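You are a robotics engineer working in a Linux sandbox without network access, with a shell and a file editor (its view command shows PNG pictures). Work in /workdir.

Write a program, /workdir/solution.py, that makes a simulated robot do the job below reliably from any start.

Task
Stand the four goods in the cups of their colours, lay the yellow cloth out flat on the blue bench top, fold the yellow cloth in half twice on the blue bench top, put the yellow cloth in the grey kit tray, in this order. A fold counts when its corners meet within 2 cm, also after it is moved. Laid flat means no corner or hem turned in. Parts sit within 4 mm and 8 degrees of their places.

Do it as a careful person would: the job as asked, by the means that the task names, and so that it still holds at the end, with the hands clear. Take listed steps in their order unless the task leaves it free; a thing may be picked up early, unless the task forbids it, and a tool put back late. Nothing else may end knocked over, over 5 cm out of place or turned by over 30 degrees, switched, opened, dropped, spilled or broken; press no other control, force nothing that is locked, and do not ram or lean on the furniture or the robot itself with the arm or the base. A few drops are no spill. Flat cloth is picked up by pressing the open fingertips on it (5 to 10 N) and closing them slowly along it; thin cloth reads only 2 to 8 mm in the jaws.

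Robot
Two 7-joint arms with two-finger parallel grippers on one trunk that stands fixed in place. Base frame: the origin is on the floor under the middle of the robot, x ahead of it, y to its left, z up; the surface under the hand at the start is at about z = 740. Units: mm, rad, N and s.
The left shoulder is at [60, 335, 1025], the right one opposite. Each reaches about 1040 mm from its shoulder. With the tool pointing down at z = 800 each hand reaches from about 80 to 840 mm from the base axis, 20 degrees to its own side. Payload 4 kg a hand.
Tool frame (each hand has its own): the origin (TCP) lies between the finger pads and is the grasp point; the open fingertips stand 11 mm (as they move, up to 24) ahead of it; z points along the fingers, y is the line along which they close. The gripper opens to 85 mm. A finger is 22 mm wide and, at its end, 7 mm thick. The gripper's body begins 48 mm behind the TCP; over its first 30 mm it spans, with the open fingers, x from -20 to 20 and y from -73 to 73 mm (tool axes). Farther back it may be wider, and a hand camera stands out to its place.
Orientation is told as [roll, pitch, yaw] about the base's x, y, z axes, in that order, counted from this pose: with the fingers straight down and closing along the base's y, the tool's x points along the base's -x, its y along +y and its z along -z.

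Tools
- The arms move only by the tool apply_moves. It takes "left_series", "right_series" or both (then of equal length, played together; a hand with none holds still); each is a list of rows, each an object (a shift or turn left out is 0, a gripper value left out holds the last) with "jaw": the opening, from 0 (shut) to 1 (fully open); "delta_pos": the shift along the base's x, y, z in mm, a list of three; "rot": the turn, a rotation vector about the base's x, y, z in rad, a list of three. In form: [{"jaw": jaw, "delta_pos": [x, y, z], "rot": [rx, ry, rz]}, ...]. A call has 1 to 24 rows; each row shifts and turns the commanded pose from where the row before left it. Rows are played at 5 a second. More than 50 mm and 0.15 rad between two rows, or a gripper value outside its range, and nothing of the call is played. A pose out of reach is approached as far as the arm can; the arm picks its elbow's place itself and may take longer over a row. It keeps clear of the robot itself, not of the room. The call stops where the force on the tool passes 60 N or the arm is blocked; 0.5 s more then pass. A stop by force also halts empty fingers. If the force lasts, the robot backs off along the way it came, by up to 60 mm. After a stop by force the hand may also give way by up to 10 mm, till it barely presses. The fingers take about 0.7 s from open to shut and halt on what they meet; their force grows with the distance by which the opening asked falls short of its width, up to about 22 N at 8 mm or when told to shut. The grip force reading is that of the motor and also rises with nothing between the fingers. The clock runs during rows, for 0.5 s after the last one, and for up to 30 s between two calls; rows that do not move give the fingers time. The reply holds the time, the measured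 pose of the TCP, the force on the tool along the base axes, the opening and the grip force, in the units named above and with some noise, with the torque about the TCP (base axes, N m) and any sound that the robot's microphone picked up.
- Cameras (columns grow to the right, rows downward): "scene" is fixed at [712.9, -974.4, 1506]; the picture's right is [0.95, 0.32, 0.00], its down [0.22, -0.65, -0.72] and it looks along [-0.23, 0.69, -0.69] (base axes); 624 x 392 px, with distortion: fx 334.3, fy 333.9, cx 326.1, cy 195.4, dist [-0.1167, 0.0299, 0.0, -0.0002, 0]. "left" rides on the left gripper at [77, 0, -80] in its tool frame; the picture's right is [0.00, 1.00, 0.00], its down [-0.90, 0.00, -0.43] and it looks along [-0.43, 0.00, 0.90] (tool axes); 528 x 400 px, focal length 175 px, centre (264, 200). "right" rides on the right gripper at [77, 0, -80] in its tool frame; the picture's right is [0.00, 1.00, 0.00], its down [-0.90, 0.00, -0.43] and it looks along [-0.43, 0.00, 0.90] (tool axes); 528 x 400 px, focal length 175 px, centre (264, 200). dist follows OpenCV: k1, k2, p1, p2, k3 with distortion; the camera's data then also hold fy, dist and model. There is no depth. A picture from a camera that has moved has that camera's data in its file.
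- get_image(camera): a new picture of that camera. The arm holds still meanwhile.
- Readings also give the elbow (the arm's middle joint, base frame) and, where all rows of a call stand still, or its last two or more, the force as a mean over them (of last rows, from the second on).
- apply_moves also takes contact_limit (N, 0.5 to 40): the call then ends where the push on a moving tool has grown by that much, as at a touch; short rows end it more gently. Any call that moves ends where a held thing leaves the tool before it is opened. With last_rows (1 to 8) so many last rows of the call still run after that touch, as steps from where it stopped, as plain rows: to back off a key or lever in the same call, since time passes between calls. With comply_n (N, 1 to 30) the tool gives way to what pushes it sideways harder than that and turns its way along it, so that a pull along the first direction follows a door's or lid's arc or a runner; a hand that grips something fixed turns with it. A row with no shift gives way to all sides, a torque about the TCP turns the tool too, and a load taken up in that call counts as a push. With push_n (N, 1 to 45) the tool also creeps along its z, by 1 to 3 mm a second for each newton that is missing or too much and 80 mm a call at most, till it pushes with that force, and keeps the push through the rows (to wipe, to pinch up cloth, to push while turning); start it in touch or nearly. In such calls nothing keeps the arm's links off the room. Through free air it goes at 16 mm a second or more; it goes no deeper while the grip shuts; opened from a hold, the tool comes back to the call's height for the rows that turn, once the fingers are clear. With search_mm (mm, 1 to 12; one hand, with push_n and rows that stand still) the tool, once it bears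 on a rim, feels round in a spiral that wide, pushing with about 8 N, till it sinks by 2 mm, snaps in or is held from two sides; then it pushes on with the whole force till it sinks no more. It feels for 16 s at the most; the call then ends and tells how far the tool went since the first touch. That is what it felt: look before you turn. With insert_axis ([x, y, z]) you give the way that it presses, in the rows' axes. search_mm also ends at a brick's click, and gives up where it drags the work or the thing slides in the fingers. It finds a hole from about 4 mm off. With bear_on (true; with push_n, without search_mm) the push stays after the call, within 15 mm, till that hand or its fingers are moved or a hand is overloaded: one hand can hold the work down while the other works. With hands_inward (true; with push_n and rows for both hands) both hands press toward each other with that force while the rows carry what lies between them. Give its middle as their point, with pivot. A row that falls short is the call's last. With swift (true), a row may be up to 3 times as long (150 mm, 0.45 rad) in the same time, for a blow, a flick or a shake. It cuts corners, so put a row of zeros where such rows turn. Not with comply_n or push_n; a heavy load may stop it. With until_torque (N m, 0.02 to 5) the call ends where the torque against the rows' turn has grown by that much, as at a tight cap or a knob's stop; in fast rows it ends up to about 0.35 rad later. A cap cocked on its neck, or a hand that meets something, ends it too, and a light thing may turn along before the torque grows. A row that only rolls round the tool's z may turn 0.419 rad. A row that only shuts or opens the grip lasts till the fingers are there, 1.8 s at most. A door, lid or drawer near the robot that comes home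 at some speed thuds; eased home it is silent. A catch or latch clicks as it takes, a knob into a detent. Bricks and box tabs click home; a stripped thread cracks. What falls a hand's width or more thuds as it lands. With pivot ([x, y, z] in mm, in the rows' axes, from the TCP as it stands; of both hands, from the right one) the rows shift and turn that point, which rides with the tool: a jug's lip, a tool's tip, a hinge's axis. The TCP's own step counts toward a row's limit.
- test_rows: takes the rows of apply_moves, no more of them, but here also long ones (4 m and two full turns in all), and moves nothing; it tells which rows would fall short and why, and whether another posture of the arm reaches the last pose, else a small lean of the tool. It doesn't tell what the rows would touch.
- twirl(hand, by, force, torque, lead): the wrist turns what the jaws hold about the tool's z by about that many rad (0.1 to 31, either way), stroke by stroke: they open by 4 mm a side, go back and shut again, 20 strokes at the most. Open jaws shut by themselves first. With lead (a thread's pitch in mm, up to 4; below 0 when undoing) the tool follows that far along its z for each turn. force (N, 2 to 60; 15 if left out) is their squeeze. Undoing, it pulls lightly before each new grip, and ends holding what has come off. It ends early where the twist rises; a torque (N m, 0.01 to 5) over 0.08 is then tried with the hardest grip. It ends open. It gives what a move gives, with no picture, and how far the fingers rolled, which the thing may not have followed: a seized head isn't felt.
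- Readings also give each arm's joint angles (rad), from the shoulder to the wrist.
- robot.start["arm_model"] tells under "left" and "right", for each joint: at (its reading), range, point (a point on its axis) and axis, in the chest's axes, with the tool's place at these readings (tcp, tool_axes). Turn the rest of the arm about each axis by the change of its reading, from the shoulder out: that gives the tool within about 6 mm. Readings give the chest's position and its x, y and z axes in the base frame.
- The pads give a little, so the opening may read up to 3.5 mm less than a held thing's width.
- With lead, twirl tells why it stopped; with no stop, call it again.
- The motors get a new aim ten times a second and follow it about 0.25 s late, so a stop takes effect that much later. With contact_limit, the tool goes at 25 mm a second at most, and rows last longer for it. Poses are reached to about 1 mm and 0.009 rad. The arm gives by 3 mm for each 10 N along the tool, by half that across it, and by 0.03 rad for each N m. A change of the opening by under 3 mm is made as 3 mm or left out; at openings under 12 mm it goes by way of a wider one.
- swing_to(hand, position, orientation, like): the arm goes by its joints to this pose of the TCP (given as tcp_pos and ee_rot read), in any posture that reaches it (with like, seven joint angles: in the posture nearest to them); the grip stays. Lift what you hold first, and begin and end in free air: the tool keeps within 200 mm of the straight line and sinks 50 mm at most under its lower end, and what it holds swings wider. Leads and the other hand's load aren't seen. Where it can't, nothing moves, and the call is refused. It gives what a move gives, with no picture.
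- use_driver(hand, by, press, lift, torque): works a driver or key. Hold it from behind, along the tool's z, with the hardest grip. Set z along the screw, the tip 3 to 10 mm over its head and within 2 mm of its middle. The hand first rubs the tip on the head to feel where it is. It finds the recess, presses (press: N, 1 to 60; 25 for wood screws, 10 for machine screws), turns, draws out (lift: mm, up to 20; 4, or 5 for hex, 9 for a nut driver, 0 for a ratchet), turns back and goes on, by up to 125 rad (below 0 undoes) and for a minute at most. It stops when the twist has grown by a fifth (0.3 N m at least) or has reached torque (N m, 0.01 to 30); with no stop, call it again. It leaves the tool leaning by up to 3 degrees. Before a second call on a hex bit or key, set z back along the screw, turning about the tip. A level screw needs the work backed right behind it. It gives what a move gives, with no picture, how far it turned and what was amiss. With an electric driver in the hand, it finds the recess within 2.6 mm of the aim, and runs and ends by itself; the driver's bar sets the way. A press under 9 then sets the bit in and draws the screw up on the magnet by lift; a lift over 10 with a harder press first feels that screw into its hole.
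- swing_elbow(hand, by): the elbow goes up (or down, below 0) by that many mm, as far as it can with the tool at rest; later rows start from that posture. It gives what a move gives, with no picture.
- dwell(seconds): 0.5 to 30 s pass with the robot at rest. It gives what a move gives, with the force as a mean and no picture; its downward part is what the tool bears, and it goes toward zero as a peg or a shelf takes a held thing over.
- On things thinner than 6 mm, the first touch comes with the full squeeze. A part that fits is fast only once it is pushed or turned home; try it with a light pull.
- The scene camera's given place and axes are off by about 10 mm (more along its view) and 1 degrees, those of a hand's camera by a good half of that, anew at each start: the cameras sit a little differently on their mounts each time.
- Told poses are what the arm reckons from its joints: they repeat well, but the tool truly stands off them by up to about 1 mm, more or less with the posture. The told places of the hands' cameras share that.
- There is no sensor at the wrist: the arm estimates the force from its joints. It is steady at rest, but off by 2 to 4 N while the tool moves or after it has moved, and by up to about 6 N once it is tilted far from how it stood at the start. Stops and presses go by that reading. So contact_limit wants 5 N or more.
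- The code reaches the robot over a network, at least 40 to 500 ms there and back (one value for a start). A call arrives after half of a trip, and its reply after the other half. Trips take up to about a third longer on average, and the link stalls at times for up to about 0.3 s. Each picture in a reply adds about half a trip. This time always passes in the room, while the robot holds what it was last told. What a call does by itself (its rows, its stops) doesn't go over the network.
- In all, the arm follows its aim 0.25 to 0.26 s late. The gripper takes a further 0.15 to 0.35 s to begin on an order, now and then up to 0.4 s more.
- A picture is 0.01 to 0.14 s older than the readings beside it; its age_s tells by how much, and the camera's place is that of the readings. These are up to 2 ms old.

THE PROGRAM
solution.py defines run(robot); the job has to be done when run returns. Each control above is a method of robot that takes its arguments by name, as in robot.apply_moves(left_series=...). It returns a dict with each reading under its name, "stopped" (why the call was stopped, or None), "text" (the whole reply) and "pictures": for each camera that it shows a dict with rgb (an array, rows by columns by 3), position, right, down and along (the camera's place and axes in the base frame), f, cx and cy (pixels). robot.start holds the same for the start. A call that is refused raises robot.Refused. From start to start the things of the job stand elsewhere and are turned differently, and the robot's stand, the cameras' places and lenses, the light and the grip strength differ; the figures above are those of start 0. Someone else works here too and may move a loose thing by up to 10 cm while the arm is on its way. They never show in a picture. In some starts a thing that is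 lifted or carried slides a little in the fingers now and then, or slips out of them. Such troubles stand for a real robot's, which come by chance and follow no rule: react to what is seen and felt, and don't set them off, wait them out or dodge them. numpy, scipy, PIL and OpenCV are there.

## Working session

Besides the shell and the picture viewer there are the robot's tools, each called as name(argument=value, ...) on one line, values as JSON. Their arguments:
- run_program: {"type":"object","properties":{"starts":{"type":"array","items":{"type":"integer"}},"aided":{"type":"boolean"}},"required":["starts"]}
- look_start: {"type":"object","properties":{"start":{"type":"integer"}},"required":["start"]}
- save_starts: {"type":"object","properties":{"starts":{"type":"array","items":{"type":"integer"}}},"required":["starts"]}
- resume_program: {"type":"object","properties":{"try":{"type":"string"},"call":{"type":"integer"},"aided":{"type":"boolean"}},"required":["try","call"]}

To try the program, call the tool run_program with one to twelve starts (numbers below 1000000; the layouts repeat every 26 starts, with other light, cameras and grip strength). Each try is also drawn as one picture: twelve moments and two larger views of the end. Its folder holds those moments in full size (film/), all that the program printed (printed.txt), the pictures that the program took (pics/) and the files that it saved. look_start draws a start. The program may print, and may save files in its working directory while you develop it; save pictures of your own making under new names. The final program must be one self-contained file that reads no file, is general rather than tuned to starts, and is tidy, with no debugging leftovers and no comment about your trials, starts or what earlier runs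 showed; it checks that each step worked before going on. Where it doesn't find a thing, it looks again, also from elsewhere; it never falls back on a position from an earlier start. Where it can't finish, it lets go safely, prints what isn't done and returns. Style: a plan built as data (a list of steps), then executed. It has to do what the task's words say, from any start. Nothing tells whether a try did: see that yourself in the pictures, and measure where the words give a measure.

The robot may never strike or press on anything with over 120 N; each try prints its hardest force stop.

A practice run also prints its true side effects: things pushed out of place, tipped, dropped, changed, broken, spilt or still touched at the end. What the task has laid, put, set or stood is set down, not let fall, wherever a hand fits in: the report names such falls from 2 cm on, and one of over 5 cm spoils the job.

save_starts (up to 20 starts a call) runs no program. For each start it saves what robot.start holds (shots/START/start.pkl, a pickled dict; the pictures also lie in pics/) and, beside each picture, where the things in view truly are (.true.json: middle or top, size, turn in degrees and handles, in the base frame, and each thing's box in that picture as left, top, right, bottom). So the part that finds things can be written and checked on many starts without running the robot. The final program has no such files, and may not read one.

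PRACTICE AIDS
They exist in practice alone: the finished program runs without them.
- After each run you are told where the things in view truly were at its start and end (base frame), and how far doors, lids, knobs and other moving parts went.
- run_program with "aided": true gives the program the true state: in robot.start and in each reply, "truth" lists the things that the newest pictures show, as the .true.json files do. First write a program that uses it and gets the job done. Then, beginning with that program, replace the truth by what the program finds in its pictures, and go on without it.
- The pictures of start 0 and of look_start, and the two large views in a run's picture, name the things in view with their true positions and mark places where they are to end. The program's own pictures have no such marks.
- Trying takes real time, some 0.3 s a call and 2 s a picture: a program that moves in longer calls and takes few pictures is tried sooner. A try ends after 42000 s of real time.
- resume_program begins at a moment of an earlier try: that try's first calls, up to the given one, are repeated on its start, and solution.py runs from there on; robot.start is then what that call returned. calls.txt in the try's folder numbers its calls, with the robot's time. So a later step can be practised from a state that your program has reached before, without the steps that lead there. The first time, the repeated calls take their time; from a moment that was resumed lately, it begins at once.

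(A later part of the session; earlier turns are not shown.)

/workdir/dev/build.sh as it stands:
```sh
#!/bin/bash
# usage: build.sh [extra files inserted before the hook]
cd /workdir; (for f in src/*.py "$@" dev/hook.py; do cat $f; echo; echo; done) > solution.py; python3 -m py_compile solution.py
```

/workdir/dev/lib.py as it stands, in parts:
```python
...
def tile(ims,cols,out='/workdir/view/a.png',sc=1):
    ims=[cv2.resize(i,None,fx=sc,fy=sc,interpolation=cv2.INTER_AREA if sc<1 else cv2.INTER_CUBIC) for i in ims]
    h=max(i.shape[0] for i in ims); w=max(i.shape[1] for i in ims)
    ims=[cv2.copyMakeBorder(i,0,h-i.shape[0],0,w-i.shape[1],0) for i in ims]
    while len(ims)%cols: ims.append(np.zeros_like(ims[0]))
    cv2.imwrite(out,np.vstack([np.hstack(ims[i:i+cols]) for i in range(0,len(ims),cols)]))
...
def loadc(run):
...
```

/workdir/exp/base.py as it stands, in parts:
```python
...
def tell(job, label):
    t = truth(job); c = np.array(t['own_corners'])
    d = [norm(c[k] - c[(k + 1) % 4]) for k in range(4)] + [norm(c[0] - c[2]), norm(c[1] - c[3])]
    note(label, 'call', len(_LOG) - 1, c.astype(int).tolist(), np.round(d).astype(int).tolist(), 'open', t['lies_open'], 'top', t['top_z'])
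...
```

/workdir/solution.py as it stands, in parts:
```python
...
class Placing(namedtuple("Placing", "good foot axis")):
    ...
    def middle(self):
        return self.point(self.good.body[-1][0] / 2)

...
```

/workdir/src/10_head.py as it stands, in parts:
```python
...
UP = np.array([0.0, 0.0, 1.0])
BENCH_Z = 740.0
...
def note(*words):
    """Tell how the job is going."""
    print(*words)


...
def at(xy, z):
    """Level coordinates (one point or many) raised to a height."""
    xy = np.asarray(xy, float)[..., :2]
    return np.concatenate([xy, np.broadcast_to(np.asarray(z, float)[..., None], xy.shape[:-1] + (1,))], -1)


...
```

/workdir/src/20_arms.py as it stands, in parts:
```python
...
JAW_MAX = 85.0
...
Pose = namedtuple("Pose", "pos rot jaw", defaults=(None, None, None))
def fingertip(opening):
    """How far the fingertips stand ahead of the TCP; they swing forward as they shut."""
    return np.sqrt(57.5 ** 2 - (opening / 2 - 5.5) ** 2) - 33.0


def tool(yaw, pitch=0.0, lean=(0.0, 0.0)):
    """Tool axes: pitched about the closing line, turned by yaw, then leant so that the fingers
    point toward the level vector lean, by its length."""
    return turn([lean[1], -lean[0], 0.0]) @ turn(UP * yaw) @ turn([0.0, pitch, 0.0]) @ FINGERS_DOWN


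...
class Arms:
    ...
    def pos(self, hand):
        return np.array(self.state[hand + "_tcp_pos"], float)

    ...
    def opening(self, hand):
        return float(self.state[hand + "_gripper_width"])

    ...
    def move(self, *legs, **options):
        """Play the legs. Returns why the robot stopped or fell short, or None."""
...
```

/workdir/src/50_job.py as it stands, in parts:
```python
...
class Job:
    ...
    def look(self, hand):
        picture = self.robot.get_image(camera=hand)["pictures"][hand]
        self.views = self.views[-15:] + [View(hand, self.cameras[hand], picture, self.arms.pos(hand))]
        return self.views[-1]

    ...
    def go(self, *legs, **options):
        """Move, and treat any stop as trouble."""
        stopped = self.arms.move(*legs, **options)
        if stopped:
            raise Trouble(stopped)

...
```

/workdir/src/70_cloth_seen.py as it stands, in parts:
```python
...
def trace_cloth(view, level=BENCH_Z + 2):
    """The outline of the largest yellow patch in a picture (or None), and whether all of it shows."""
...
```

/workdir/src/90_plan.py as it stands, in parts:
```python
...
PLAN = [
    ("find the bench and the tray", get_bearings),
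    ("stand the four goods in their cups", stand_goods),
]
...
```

View /workdir/view/a.png

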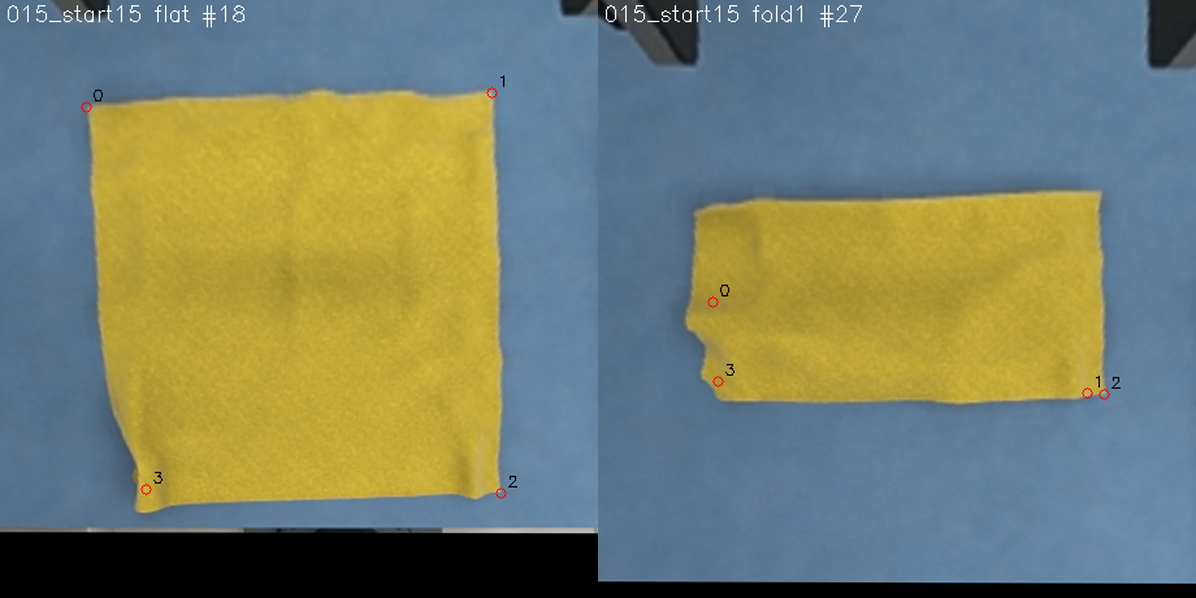

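```bash
cd /workdir; cat > exp/m5.py <<'E'
def experiment(job):
    def watch(xy):
        return Pose(at(xy + [-95, 0], BENCH_Z + 62), tool(0.0, -0.55), JAW_MAX)
    for name, y, b, w, yawoff, push in (('along7', 110, 14, 44, 0, 7), ('along16', 30, 14, 44, 0, 16), ('scoop', 70, 8, 44, 1, 7), ('scoop16', 140, 8, 44, 1, 16), ('inner', 0, 36, 44, 1, 10)):
        xy = np.array([534.0 + b, y])
        yaw = (np.pi if not yawoff else np.pi / 2)
        job.go({'left': Pose(at(job.arms.pos('left'), 850))}, {'left': Pose(at(xy, 850), tool(yaw), w)})
        wp = watch(xy - [25 * yawoff, 0])
        job.go({'right': Pose(at(wp.pos, 880), wp.rot, JAW_MAX)}, {'right': wp, 'left': Pose(at(xy, BENCH_Z + 6 + fingertip(w)))})
        job.arms.move({'left': Pose(), 'rows': 2}, *[{'left': Pose(jaw=w * k / 4)} for k in (3, 2, 1, 0, 0, 0)], push_n=float(push)); job.look('right')
        down = job.arms.pos('left')
        job.arms.move({'left': Pose(down + 40 * UP), 'step': 15}, {}); job.look('right'); note(name, job.arms.opening('left')); tell(job, name)
        job.arms.move({'left': Pose(down + 2 * UP), 'step': 15}, {'left': Pose(jaw=w / 2)}, {'left': Pose(jaw=w), 'rows': 3}, {'left': Pose(down + 30 * UP), 'step': 15}, {}); job.look('right')
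        job.go({'right': Pose(job.arms.pos('right') + [-20, -80, 60])})
PLAN[:] = [('exp', experiment)]
E
dev/build.sh exp/base.py exp/state.py exp/m5.py
```

```text
(no output)
```

resume_program(try="015_start15", call=160, aided=true)

```text
start 15: the program ran to its end; ended at 371 s after 46 calls; force stops 0; side effects: none; picture: runs/017_start15/film.png
truly, at the start (base frame, mm): teal spray bottle middle [746.0, -191.0, 794.0], turned 146.0 degrees; orange keyboard brush middle [544.0, -49.0, 779.0], turned 50.0 degrees; red air blower middle [670.0, -112.0, 796.0], turned 5.0 degrees; purple swab tube middle [431.0, -112.0, 786.0], turned -174.0 degrees; yellow cloth middle [556.0, 253.0, 764.0], its own corners [[506.0, 234.0, 742.0], [565.0, 178.0, 741.0], [491.0, 220.0, 760.0], [631.0, 355.0, 741.0]], 20% lying open; blue bench top top [605.0, -5.0, 740.0], turned -90.0 degrees; grey kit tray top [479.0, -295.0, 744.0], turned -90.0 degrees; grey kit tray middle [515.0, -295.0, 755.0], turned -90.0 degrees
truly, at the end (base frame, mm): teal spray bottle middle [621.0, -218.0, 798.0], turned -3.0 degrees; orange keyboard brush middle [621.0, -266.0, 783.0], turned 28.0 degrees; red air blower middle [621.0, -320.0, 800.0], turned 174.0 degrees; purple swab tube middle [622.0, -376.0, 790.0], turned 150.0 degrees; yellow cloth middle [575.0, 86.0, 746.0], its own corners [[582.0, 218.0, 741.0], [502.0, -36.0, 741.0], [481.0, -36.0, 741.0], [511.0, 200.0, 741.0]], 42% lying open; blue bench top top [605.0, -5.0, 740.0], turned -90.0 degrees; grey kit tray top [479.0, -295.0, 744.0], turned -90.0 degrees; grey kit tray middle [515.0, -295.0, 755.0], turned -90.0 degrees
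```

```bash
cd /workdir; grep -E "##|push_n|get_im" runs/017_start15/dbg.txt | cut -c1-170; cat dev/show.py; python3 - <<'E'
import sys; sys.path.insert(0,'dev'); from lib import *
L,cams,V,b,t=loadc('017_start15')
ims=[]
for v in V:
    if v.i>0 and v.hand=='right':
        im=bgr(v)[20:260,100:430].copy(); cv2.putText(im,str(v.i),(4,16),0,0.55,(255,255,255),1); ims.append(im)
tile(ims,3,sc=1.3)
E
```

```text
## state of 010_start15 [0]
4 t307.7 mv8 {'push_n': 7.0} l[550, 108, 767] w10.1 F[1, 1, 7] e152 
5 get_image {'camera': 'right'}
7 get_image {'camera': 'right'}
## along7 10.10
## along7 call 7 [[596, 214, 741], [520, -41, 741], [517, -55, 741], [529, 192, 741]] [266, 14, 247, 71, 280, 233] open 0.45 top 792.00
9 get_image {'camera': 'right'}
13 t320.9 mv8 {'push_n': 16.0} l[552, 30, 767] w2.7 F[2, 2, 16] e113 
14 get_image {'camera': 'right'}
16 get_image {'camera': 'right'}
## along16 2.30
## along16 call 16 [[597, 216, 741], [512, -28, 741], [497, -16, 741], [528, 200, 741]] [258, 19, 218, 71, 253, 229] open 0.44 top 784.00
18 get_image {'camera': 'right'}
22 t334.9 mv8 {'push_n': 7.0} l[544, 69, 767] w7.0 F[1, 2, 8] e192 
23 get_image {'camera': 'right'}
25 get_image {'camera': 'right'}
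## scoop 3.10
## scoop call 25 [[597, 217, 741], [489, -12, 741], [477, -8, 744], [525, 195, 741]] [253, 13, 209, 75, 255, 210] open 0.41 top 805.00
27 get_image {'camera': 'right'}
31 t348.1 mv8 {'push_n': 16.0} l[548, 138, 766] w9.8 F[3, 2, 16] e233 
32 get_image {'camera': 'right'}
34 get_image {'camera': 'right'}
## scoop16 9.00
## scoop16 call 34 [[580, 214, 741], [487, -23, 741], [475, -22, 743], [519, 177, 742]] [255, 12, 204, 71, 258, 203] open 0.41 top 788.00
36 get_image {'camera': 'right'}
40 t364.8 mv8 {'push_n': 10.0} l[571, -2, 766] w3.5 F[0, 3, 9] e154 
41 get_image {'camera': 'right'}
43 get_image {'camera': 'right'}
## inner 3.10
## inner call 43 [[582, 218, 741], [524, -34, 741], [516, -41, 743], [511, 199, 741]] [259, 11, 240, 73, 267, 233] open 0.37 top 793.00
45 get_image {'camera': 'right'}
## Done: exp.
# usage: show.py run cols scale i1 i2 ...  (call numbers of get_image)
import sys; sys.path.insert(0,'/workdir/dev'); from lib import *
ims=[]
cols,sc=int(sys.argv[1]),float(sys.argv[2])
for a in sys.argv[3:]:
    if '_' in a: L,cams,V=load(a); run=a; continue
    for v in V:
        if v.i==int(a):
            im=bgr(v); cv2.putText(im,f'{run} #{v.i} {v.hand}',(4,14),0,0.5,(255,255,255),1); ims.append(im)
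tile(ims,cols,sc=sc)
```

View /workdir/view/a.png

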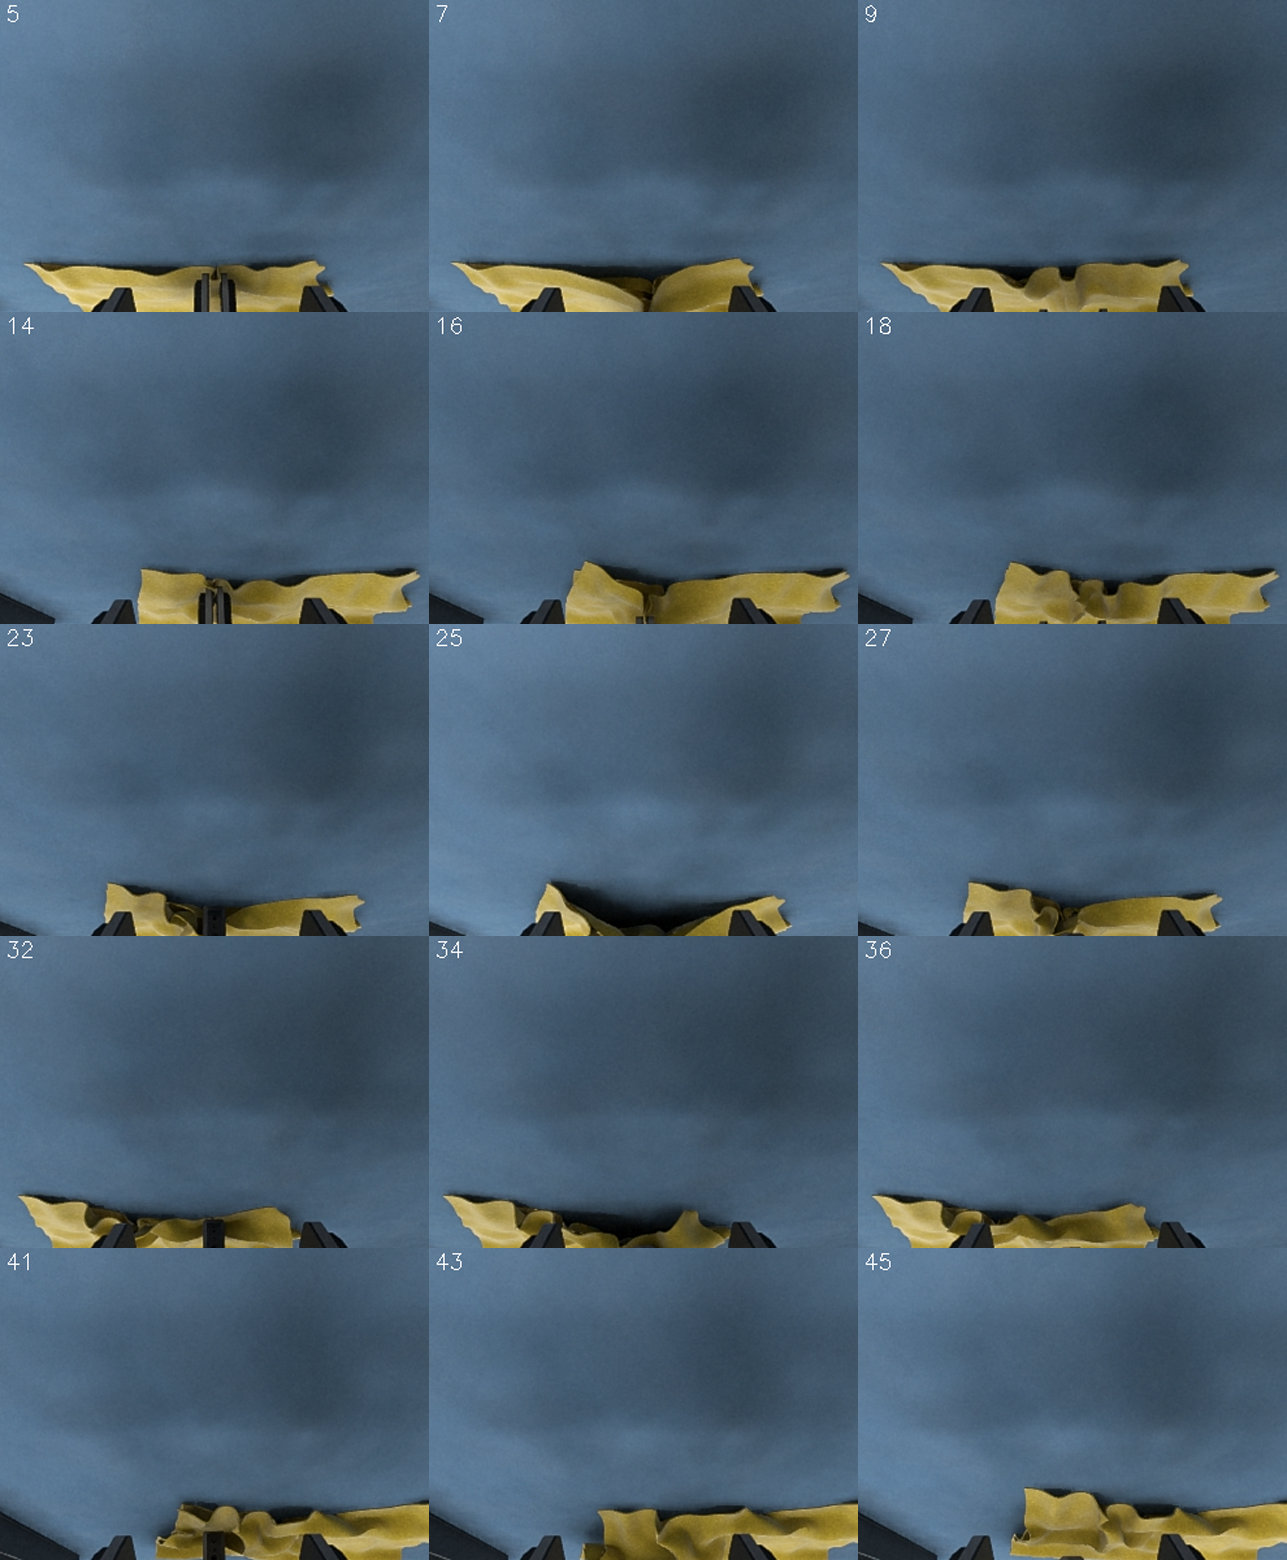

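```bash
cd /workdir; python3 - <<'E'
import sys; sys.path.insert(0,'dev'); from lib import *
L,cams,V,b,t=loadc('017_start15')
ims=[]
for v in V:
    if v.i>0 and v.hand=='right':
        im=bgr(v)[195:315,150:380][::-1,::-1].copy(); cv2.putText(im,str(v.i),(4,16),0,0.45,(255,255,255),1); ims.append(im)
tile(ims,3,sc=2.2)
E
```

```text
(no output)
```

View /workdir/view/a.png

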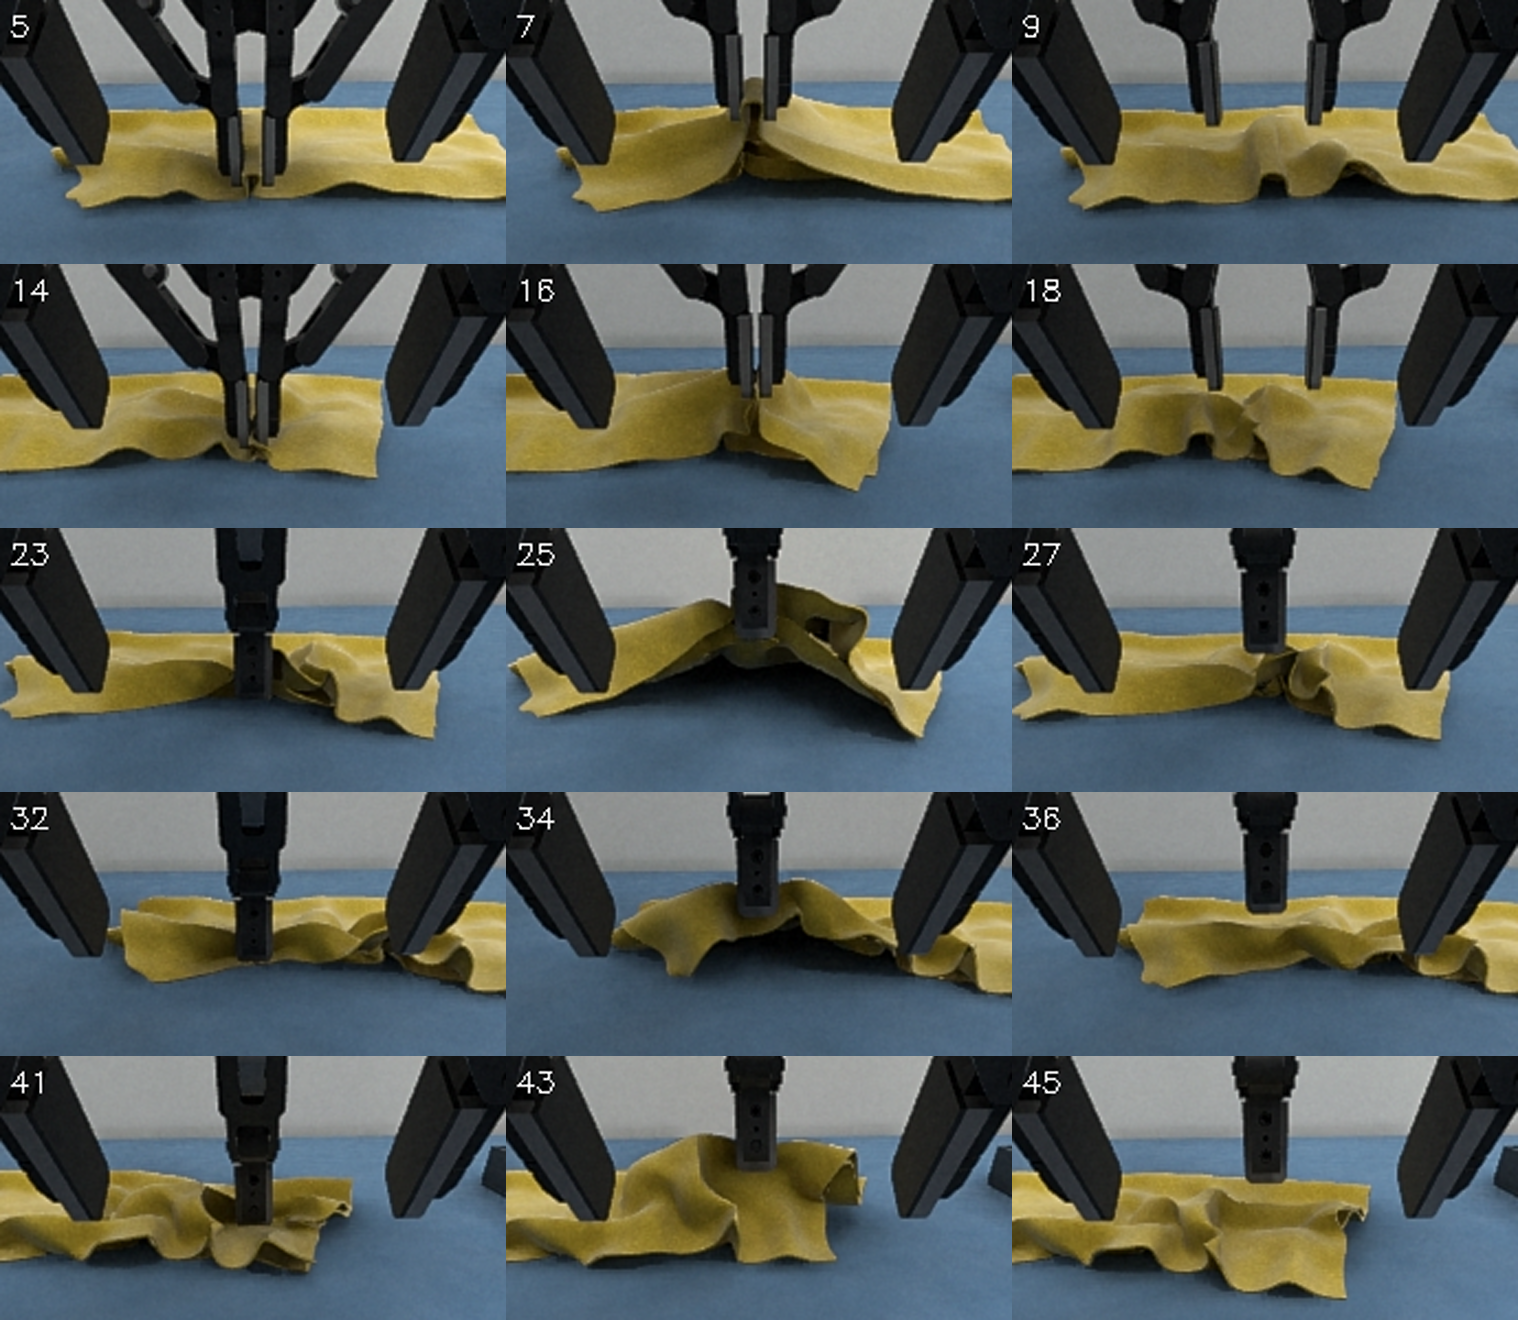

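```bash
cd /workdir; python3 - <<'E'
import sys; sys.path.insert(0,'dev'); from lib import *
L,cams,V,b,t=loadc('017_start15')
ims=[]
for v in V:
    if v.i in (5,7,14,16):
        im=np.clip(v.rgb[205:285,195:335][::-1,::-1,::-1],0,1)**0.6*255
        ims.append(im.astype('uint8').copy())
tile(ims,2,sc=5)
E
```

```text
(no output)
```

View /workdir/view/a.png

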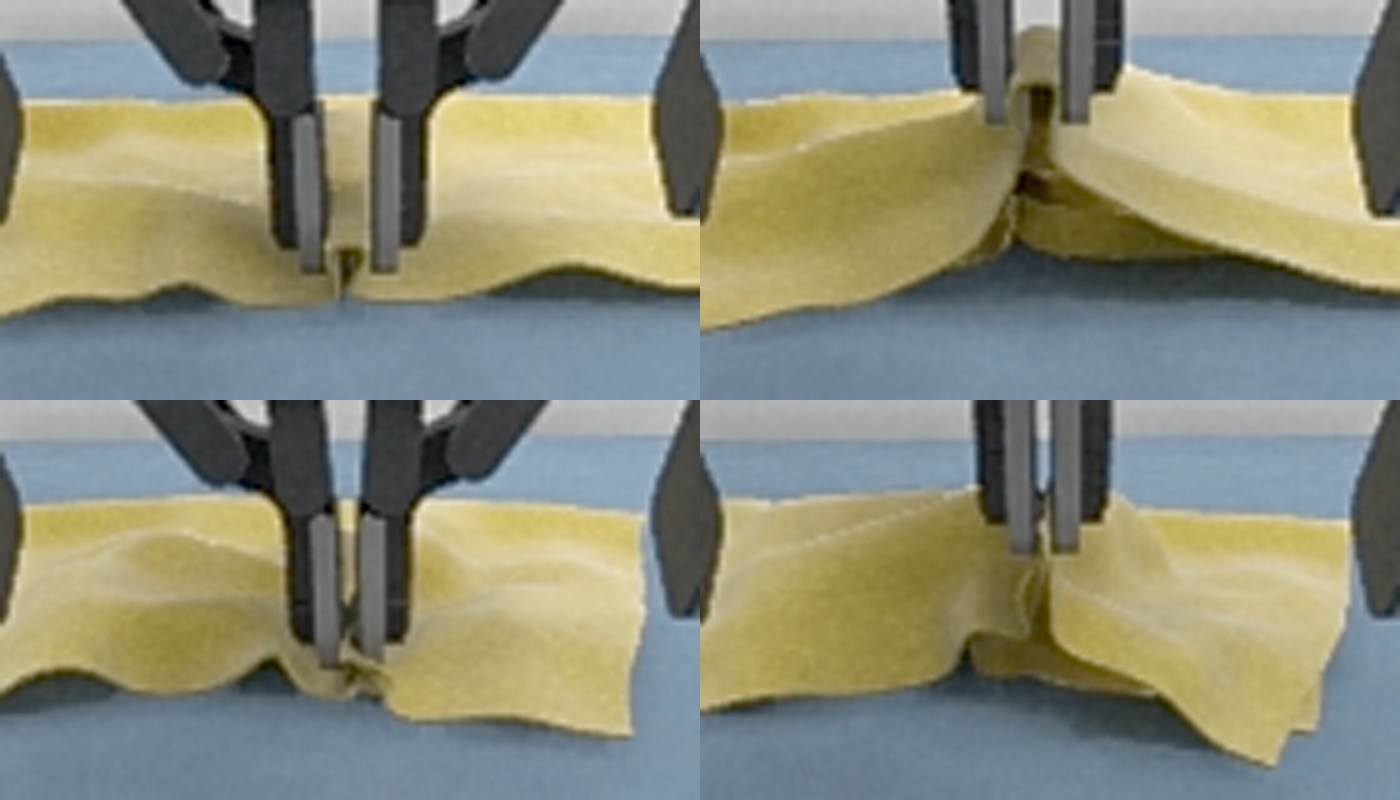

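```bash
cd /workdir
cat > exp/m6.py <<'E'
def experiment(job):
    def watch(xy):
        return Pose(at(xy + [-95, 0], BENCH_Z + 66), tool(0.0, -0.6), JAW_MAX)
    for y, b, w, skew, push in ((80, 12, 82, 0, 7), (73, 12, 82, 0, 7), (86, 12, 66, 0, 7), (77, 12, 82, 0.4, 7), (80, 12, 82, 0, 12), (75, 8, 60, 0.6, 7)):
        job.go({'left': Pose(at(job.arms.pos('left'), 850))}, {'left': Pose(np.array([560.0, 80, 880]), tool(np.pi), 85)}, {})
        v = job.look('left'); o, whole = trace_cloth(v)
        near = o.points[np.abs(o.points[:, 1] - y) < 40]; near = near[near[:, 0] < o.middle[0]]
        xy = np.array([np.median(near[:, 0]) + b, y]); note('at', xy)
        job.go({'left': Pose(at(xy, 850), tool(np.pi + skew), w)})
        wp = watch(xy)
        job.go({'right': Pose(at(wp.pos, 880), wp.rot, JAW_MAX)}, {'right': wp, 'left': Pose(at(xy, BENCH_Z + 6 + fingertip(w)))})
        job.arms.move({'left': Pose(), 'rows': 1}, *[{'left': Pose(jaw=w * k / 6)} for k in (5, 4, 3, 2, 1, 0, 0, 0)], push_n=float(push)); job.look('right')
        down = job.arms.pos('left'); w0 = job.arms.opening('left')
        job.arms.move({'left': Pose(down + 55 * UP), 'step': 20}, {}); job.look('right'); note('test', y, b, w, skew, push, w0, job.arms.opening('left')); tell(job, 'lifted')
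        job.arms.move({'left': Pose(down + 3 * UP), 'step': 20})
        job.arms.move({'left': Pose(), 'rows': 1}, *[{'left': Pose(jaw=85 * k / 6)} for k in (1, 2, 3, 4, 5, 6, 6)], push_n=6.0)
        job.arms.move({'left': Pose(down + 30 * UP), 'step': 15}, {}); job.look('right'); tell(job, 'released')
        job.go({'right': Pose(job.arms.pos('right') + [-20, -120, 60])})
PLAN[:] = [('exp', experiment)]
E
dev/build.sh exp/base.py exp/state.py exp/m6.py
```

```text
(no output)
```

resume_program(try="015_start15", call=160, aided=true)

```text
start 15: the program ran to its end; ended at 426 s after 79 calls; force stops 0; side effects: ck cloth is still touched; picture: runs/018_start15/film.png
truly, at the start (base frame, mm): teal spray bottle middle [746.0, -191.0, 794.0], turned 146.0 degrees; orange keyboard brush middle [544.0, -49.0, 779.0], turned 50.0 degrees; red air blower middle [670.0, -112.0, 796.0], turned 5.0 degrees; purple swab tube middle [431.0, -112.0, 786.0], turned -174.0 degrees; yellow cloth middle [556.0, 253.0, 764.0], its own corners [[506.0, 234.0, 742.0], [565.0, 178.0, 741.0], [491.0, 220.0, 760.0], [631.0, 355.0, 741.0]], 20% lying open; blue bench top top [605.0, -5.0, 740.0], turned -90.0 degrees; grey kit tray top [479.0, -295.0, 744.0], turned -90.0 degrees; grey kit tray middle [515.0, -295.0, 755.0], turned -90.0 degrees
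truly, at the end (base frame, mm): teal spray bottle middle [621.0, -218.0, 798.0], turned -3.0 degrees; orange keyboard brush middle [621.0, -266.0, 783.0], turned 28.0 degrees; red air blower middle [621.0, -320.0, 800.0], turned 174.0 degrees; purple swab tube middle [622.0, -376.0, 790.0], turned 150.0 degrees; yellow cloth middle [575.0, 85.0, 752.0], its own corners [[597.0, 220.0, 741.0], [508.0, 14.0, 741.0], [481.0, 40.0, 754.0], [487.0, 96.0, 741.0]], 35% lying open; blue bench top top [605.0, -5.0, 740.0], turned -90.0 degrees; grey kit tray top [479.0, -295.0, 744.0], turned -90.0 degrees; grey kit tray middle [515.0, -295.0, 755.0], turned -90.0 degrees
```

```bash
cd /workdir; grep -E "##|push_n|Error" runs/018_start15/dbg.txt | cut -c1-170; cat > dev/side.py <<'E'
import sys; sys.path.insert(0,'/workdir/dev'); from lib import *
L,cams,V,b,t=loadc(sys.argv[1])
ims=[]
for v in V:
    if v.i>0 and v.hand=='right':
        im=(np.clip(v.rgb[185:305,160:370][::-1,::-1,::-1],0,1)**0.65*255).astype('uint8').copy(); cv2.putText(im,str(v.i),(4,16),0,0.45,(255,255,255),1); ims.append(im)
tile(ims,3,sc=2.1)
E
python3 dev/side.py 018_start15
```

```text
## state of 010_start15 [0]
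## at [542.93  80.  ]
6 t315.3 mv9 {'push_n': 7.0} l[544, 78, 766] w4.7 F[1, -1, 7] e141 
## test 80 12 82 0 7 4.70 3.10
## lifted call 9 [[600, 221, 741], [504, 17, 741], [496, 7, 741], [501, 166, 741]] [225, 13, 159, 113, 238, 149] open 0.39 top 823.00
11 t321.6 mv8 {'push_n': 6.0} l[544, 78, 758] w85.0 F[2, 1, 2] e138 
## released call 13 [[600, 221, 741], [509, -15, 741], [503, -25, 741], [503, 206, 741]] [253, 12, 231, 98, 264, 221] open 0.45 top 772.00
## at [532.76  73.  ]
19 t337.7 mv9 {'push_n': 7.0} l[535, 71, 766] w4.7 F[2, -1, 7] e142 
## test 73 12 82 0 7 4.70 3.10
## lifted call 22 [[598, 219, 741], [504, 28, 741], [491, 48, 741], [491, 133, 741]] [213, 24, 85, 137, 202, 106] open 0.37 top 841.00
24 t344.0 mv8 {'push_n': 6.0} l[535, 71, 756] w85.0 F[1, 1, 3] e140 
## released call 26 [[598, 219, 741], [503, 24, 741], [487, 46, 741], [491, 159, 741]] [217, 27, 113, 123, 206, 136] open 0.39 top 784.00
## at [526.49  86.  ]
32 t356.0 mv9 {'push_n': 7.0} l[528, 84, 768] w10.5 F[2, -1, 7] e154 
## test 86 12 66 0 7 10.50 8.20
## lifted call 35 [[598, 219, 741], [499, 48, 741], [480, 80, 775], [500, 116, 741]] [198, 50, 53, 142, 185, 68] open 0.33 top 818.00
37 t362.1 mv8 {'push_n': 6.0} l[527, 84, 756] w85.0 F[2, 0, 1] e150 
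## released call 39 [[598, 219, 741], [504, 11, 741], [484, 46, 750], [485, 141, 741]] [228, 41, 95, 137, 207, 131] open 0.38 top 781.00
## at [516.81  77.  ]
45 t374.4 mv9 {'push_n': 7.0} l[518, 75, 770] w3.9 F[2, 1, 9] e137 
## test 77 12 82 0.40 7 3.90 3.90
## lifted call 48 [[598, 220, 741], [492, 39, 741], [471, 74, 747], [489, 119, 741]] [210, 41, 49, 149, 194, 80] open 0.34 top 815.00
50 t380.7 mv8 {'push_n': 6.0} l[518, 76, 759] w85.0 F[1, 0, 1] e134 
## released call 52 [[599, 220, 741], [502, 18, 741], [480, 52, 746], [477, 134, 741]] [224, 41, 82, 149, 206, 119] open 0.38 top 775.00
## at [510.07  80.  ]
58 t398.2 mv9 {'push_n': 12.0} l[512, 77, 767] w4.7 F[1, -1, 12] e157 
## test 80 12 82 0 12 4.70 4.30
## lifted call 61 [[597, 220, 741], [498, 53, 741], [483, 83, 803], [491, 87, 756]] [194, 70, 48, 171, 189, 38] open 0.32 top 823.00
63 t404.4 mv8 {'push_n': 6.0} l[512, 77, 753] w85.0 F[2, 2, 2] e153 
## released call 65 [[597, 220, 741], [501, 25, 741], [481, 49, 754], [485, 102, 741]] [217, 34, 55, 163, 207, 79] open 0.35 top 784.00
## at [494.48  75.  ]
71 t416.4 mv9 {'push_n': 7.0} l[496, 73, 766] w3.5 F[2, 0, 9] e136 
## test 75 8 60 0.60 7 3.50 3.50
## lifted call 74 [[597, 220, 741], [488, 38, 741], [473, 60, 808], [502, 81, 791]] [212, 72, 40, 176, 213, 67] open 0.32 top 819.00
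76 t422.7 mv8 {'push_n': 6.0} l[497, 73, 756] w85.0 F[1, 1, 2] e131 
## released call 78 [[597, 220, 741], [508, 14, 741], [481, 40, 754], [487, 96, 741]] [224, 40, 58, 166, 215, 85] open 0.35 top 795.00
## Done: exp.
```

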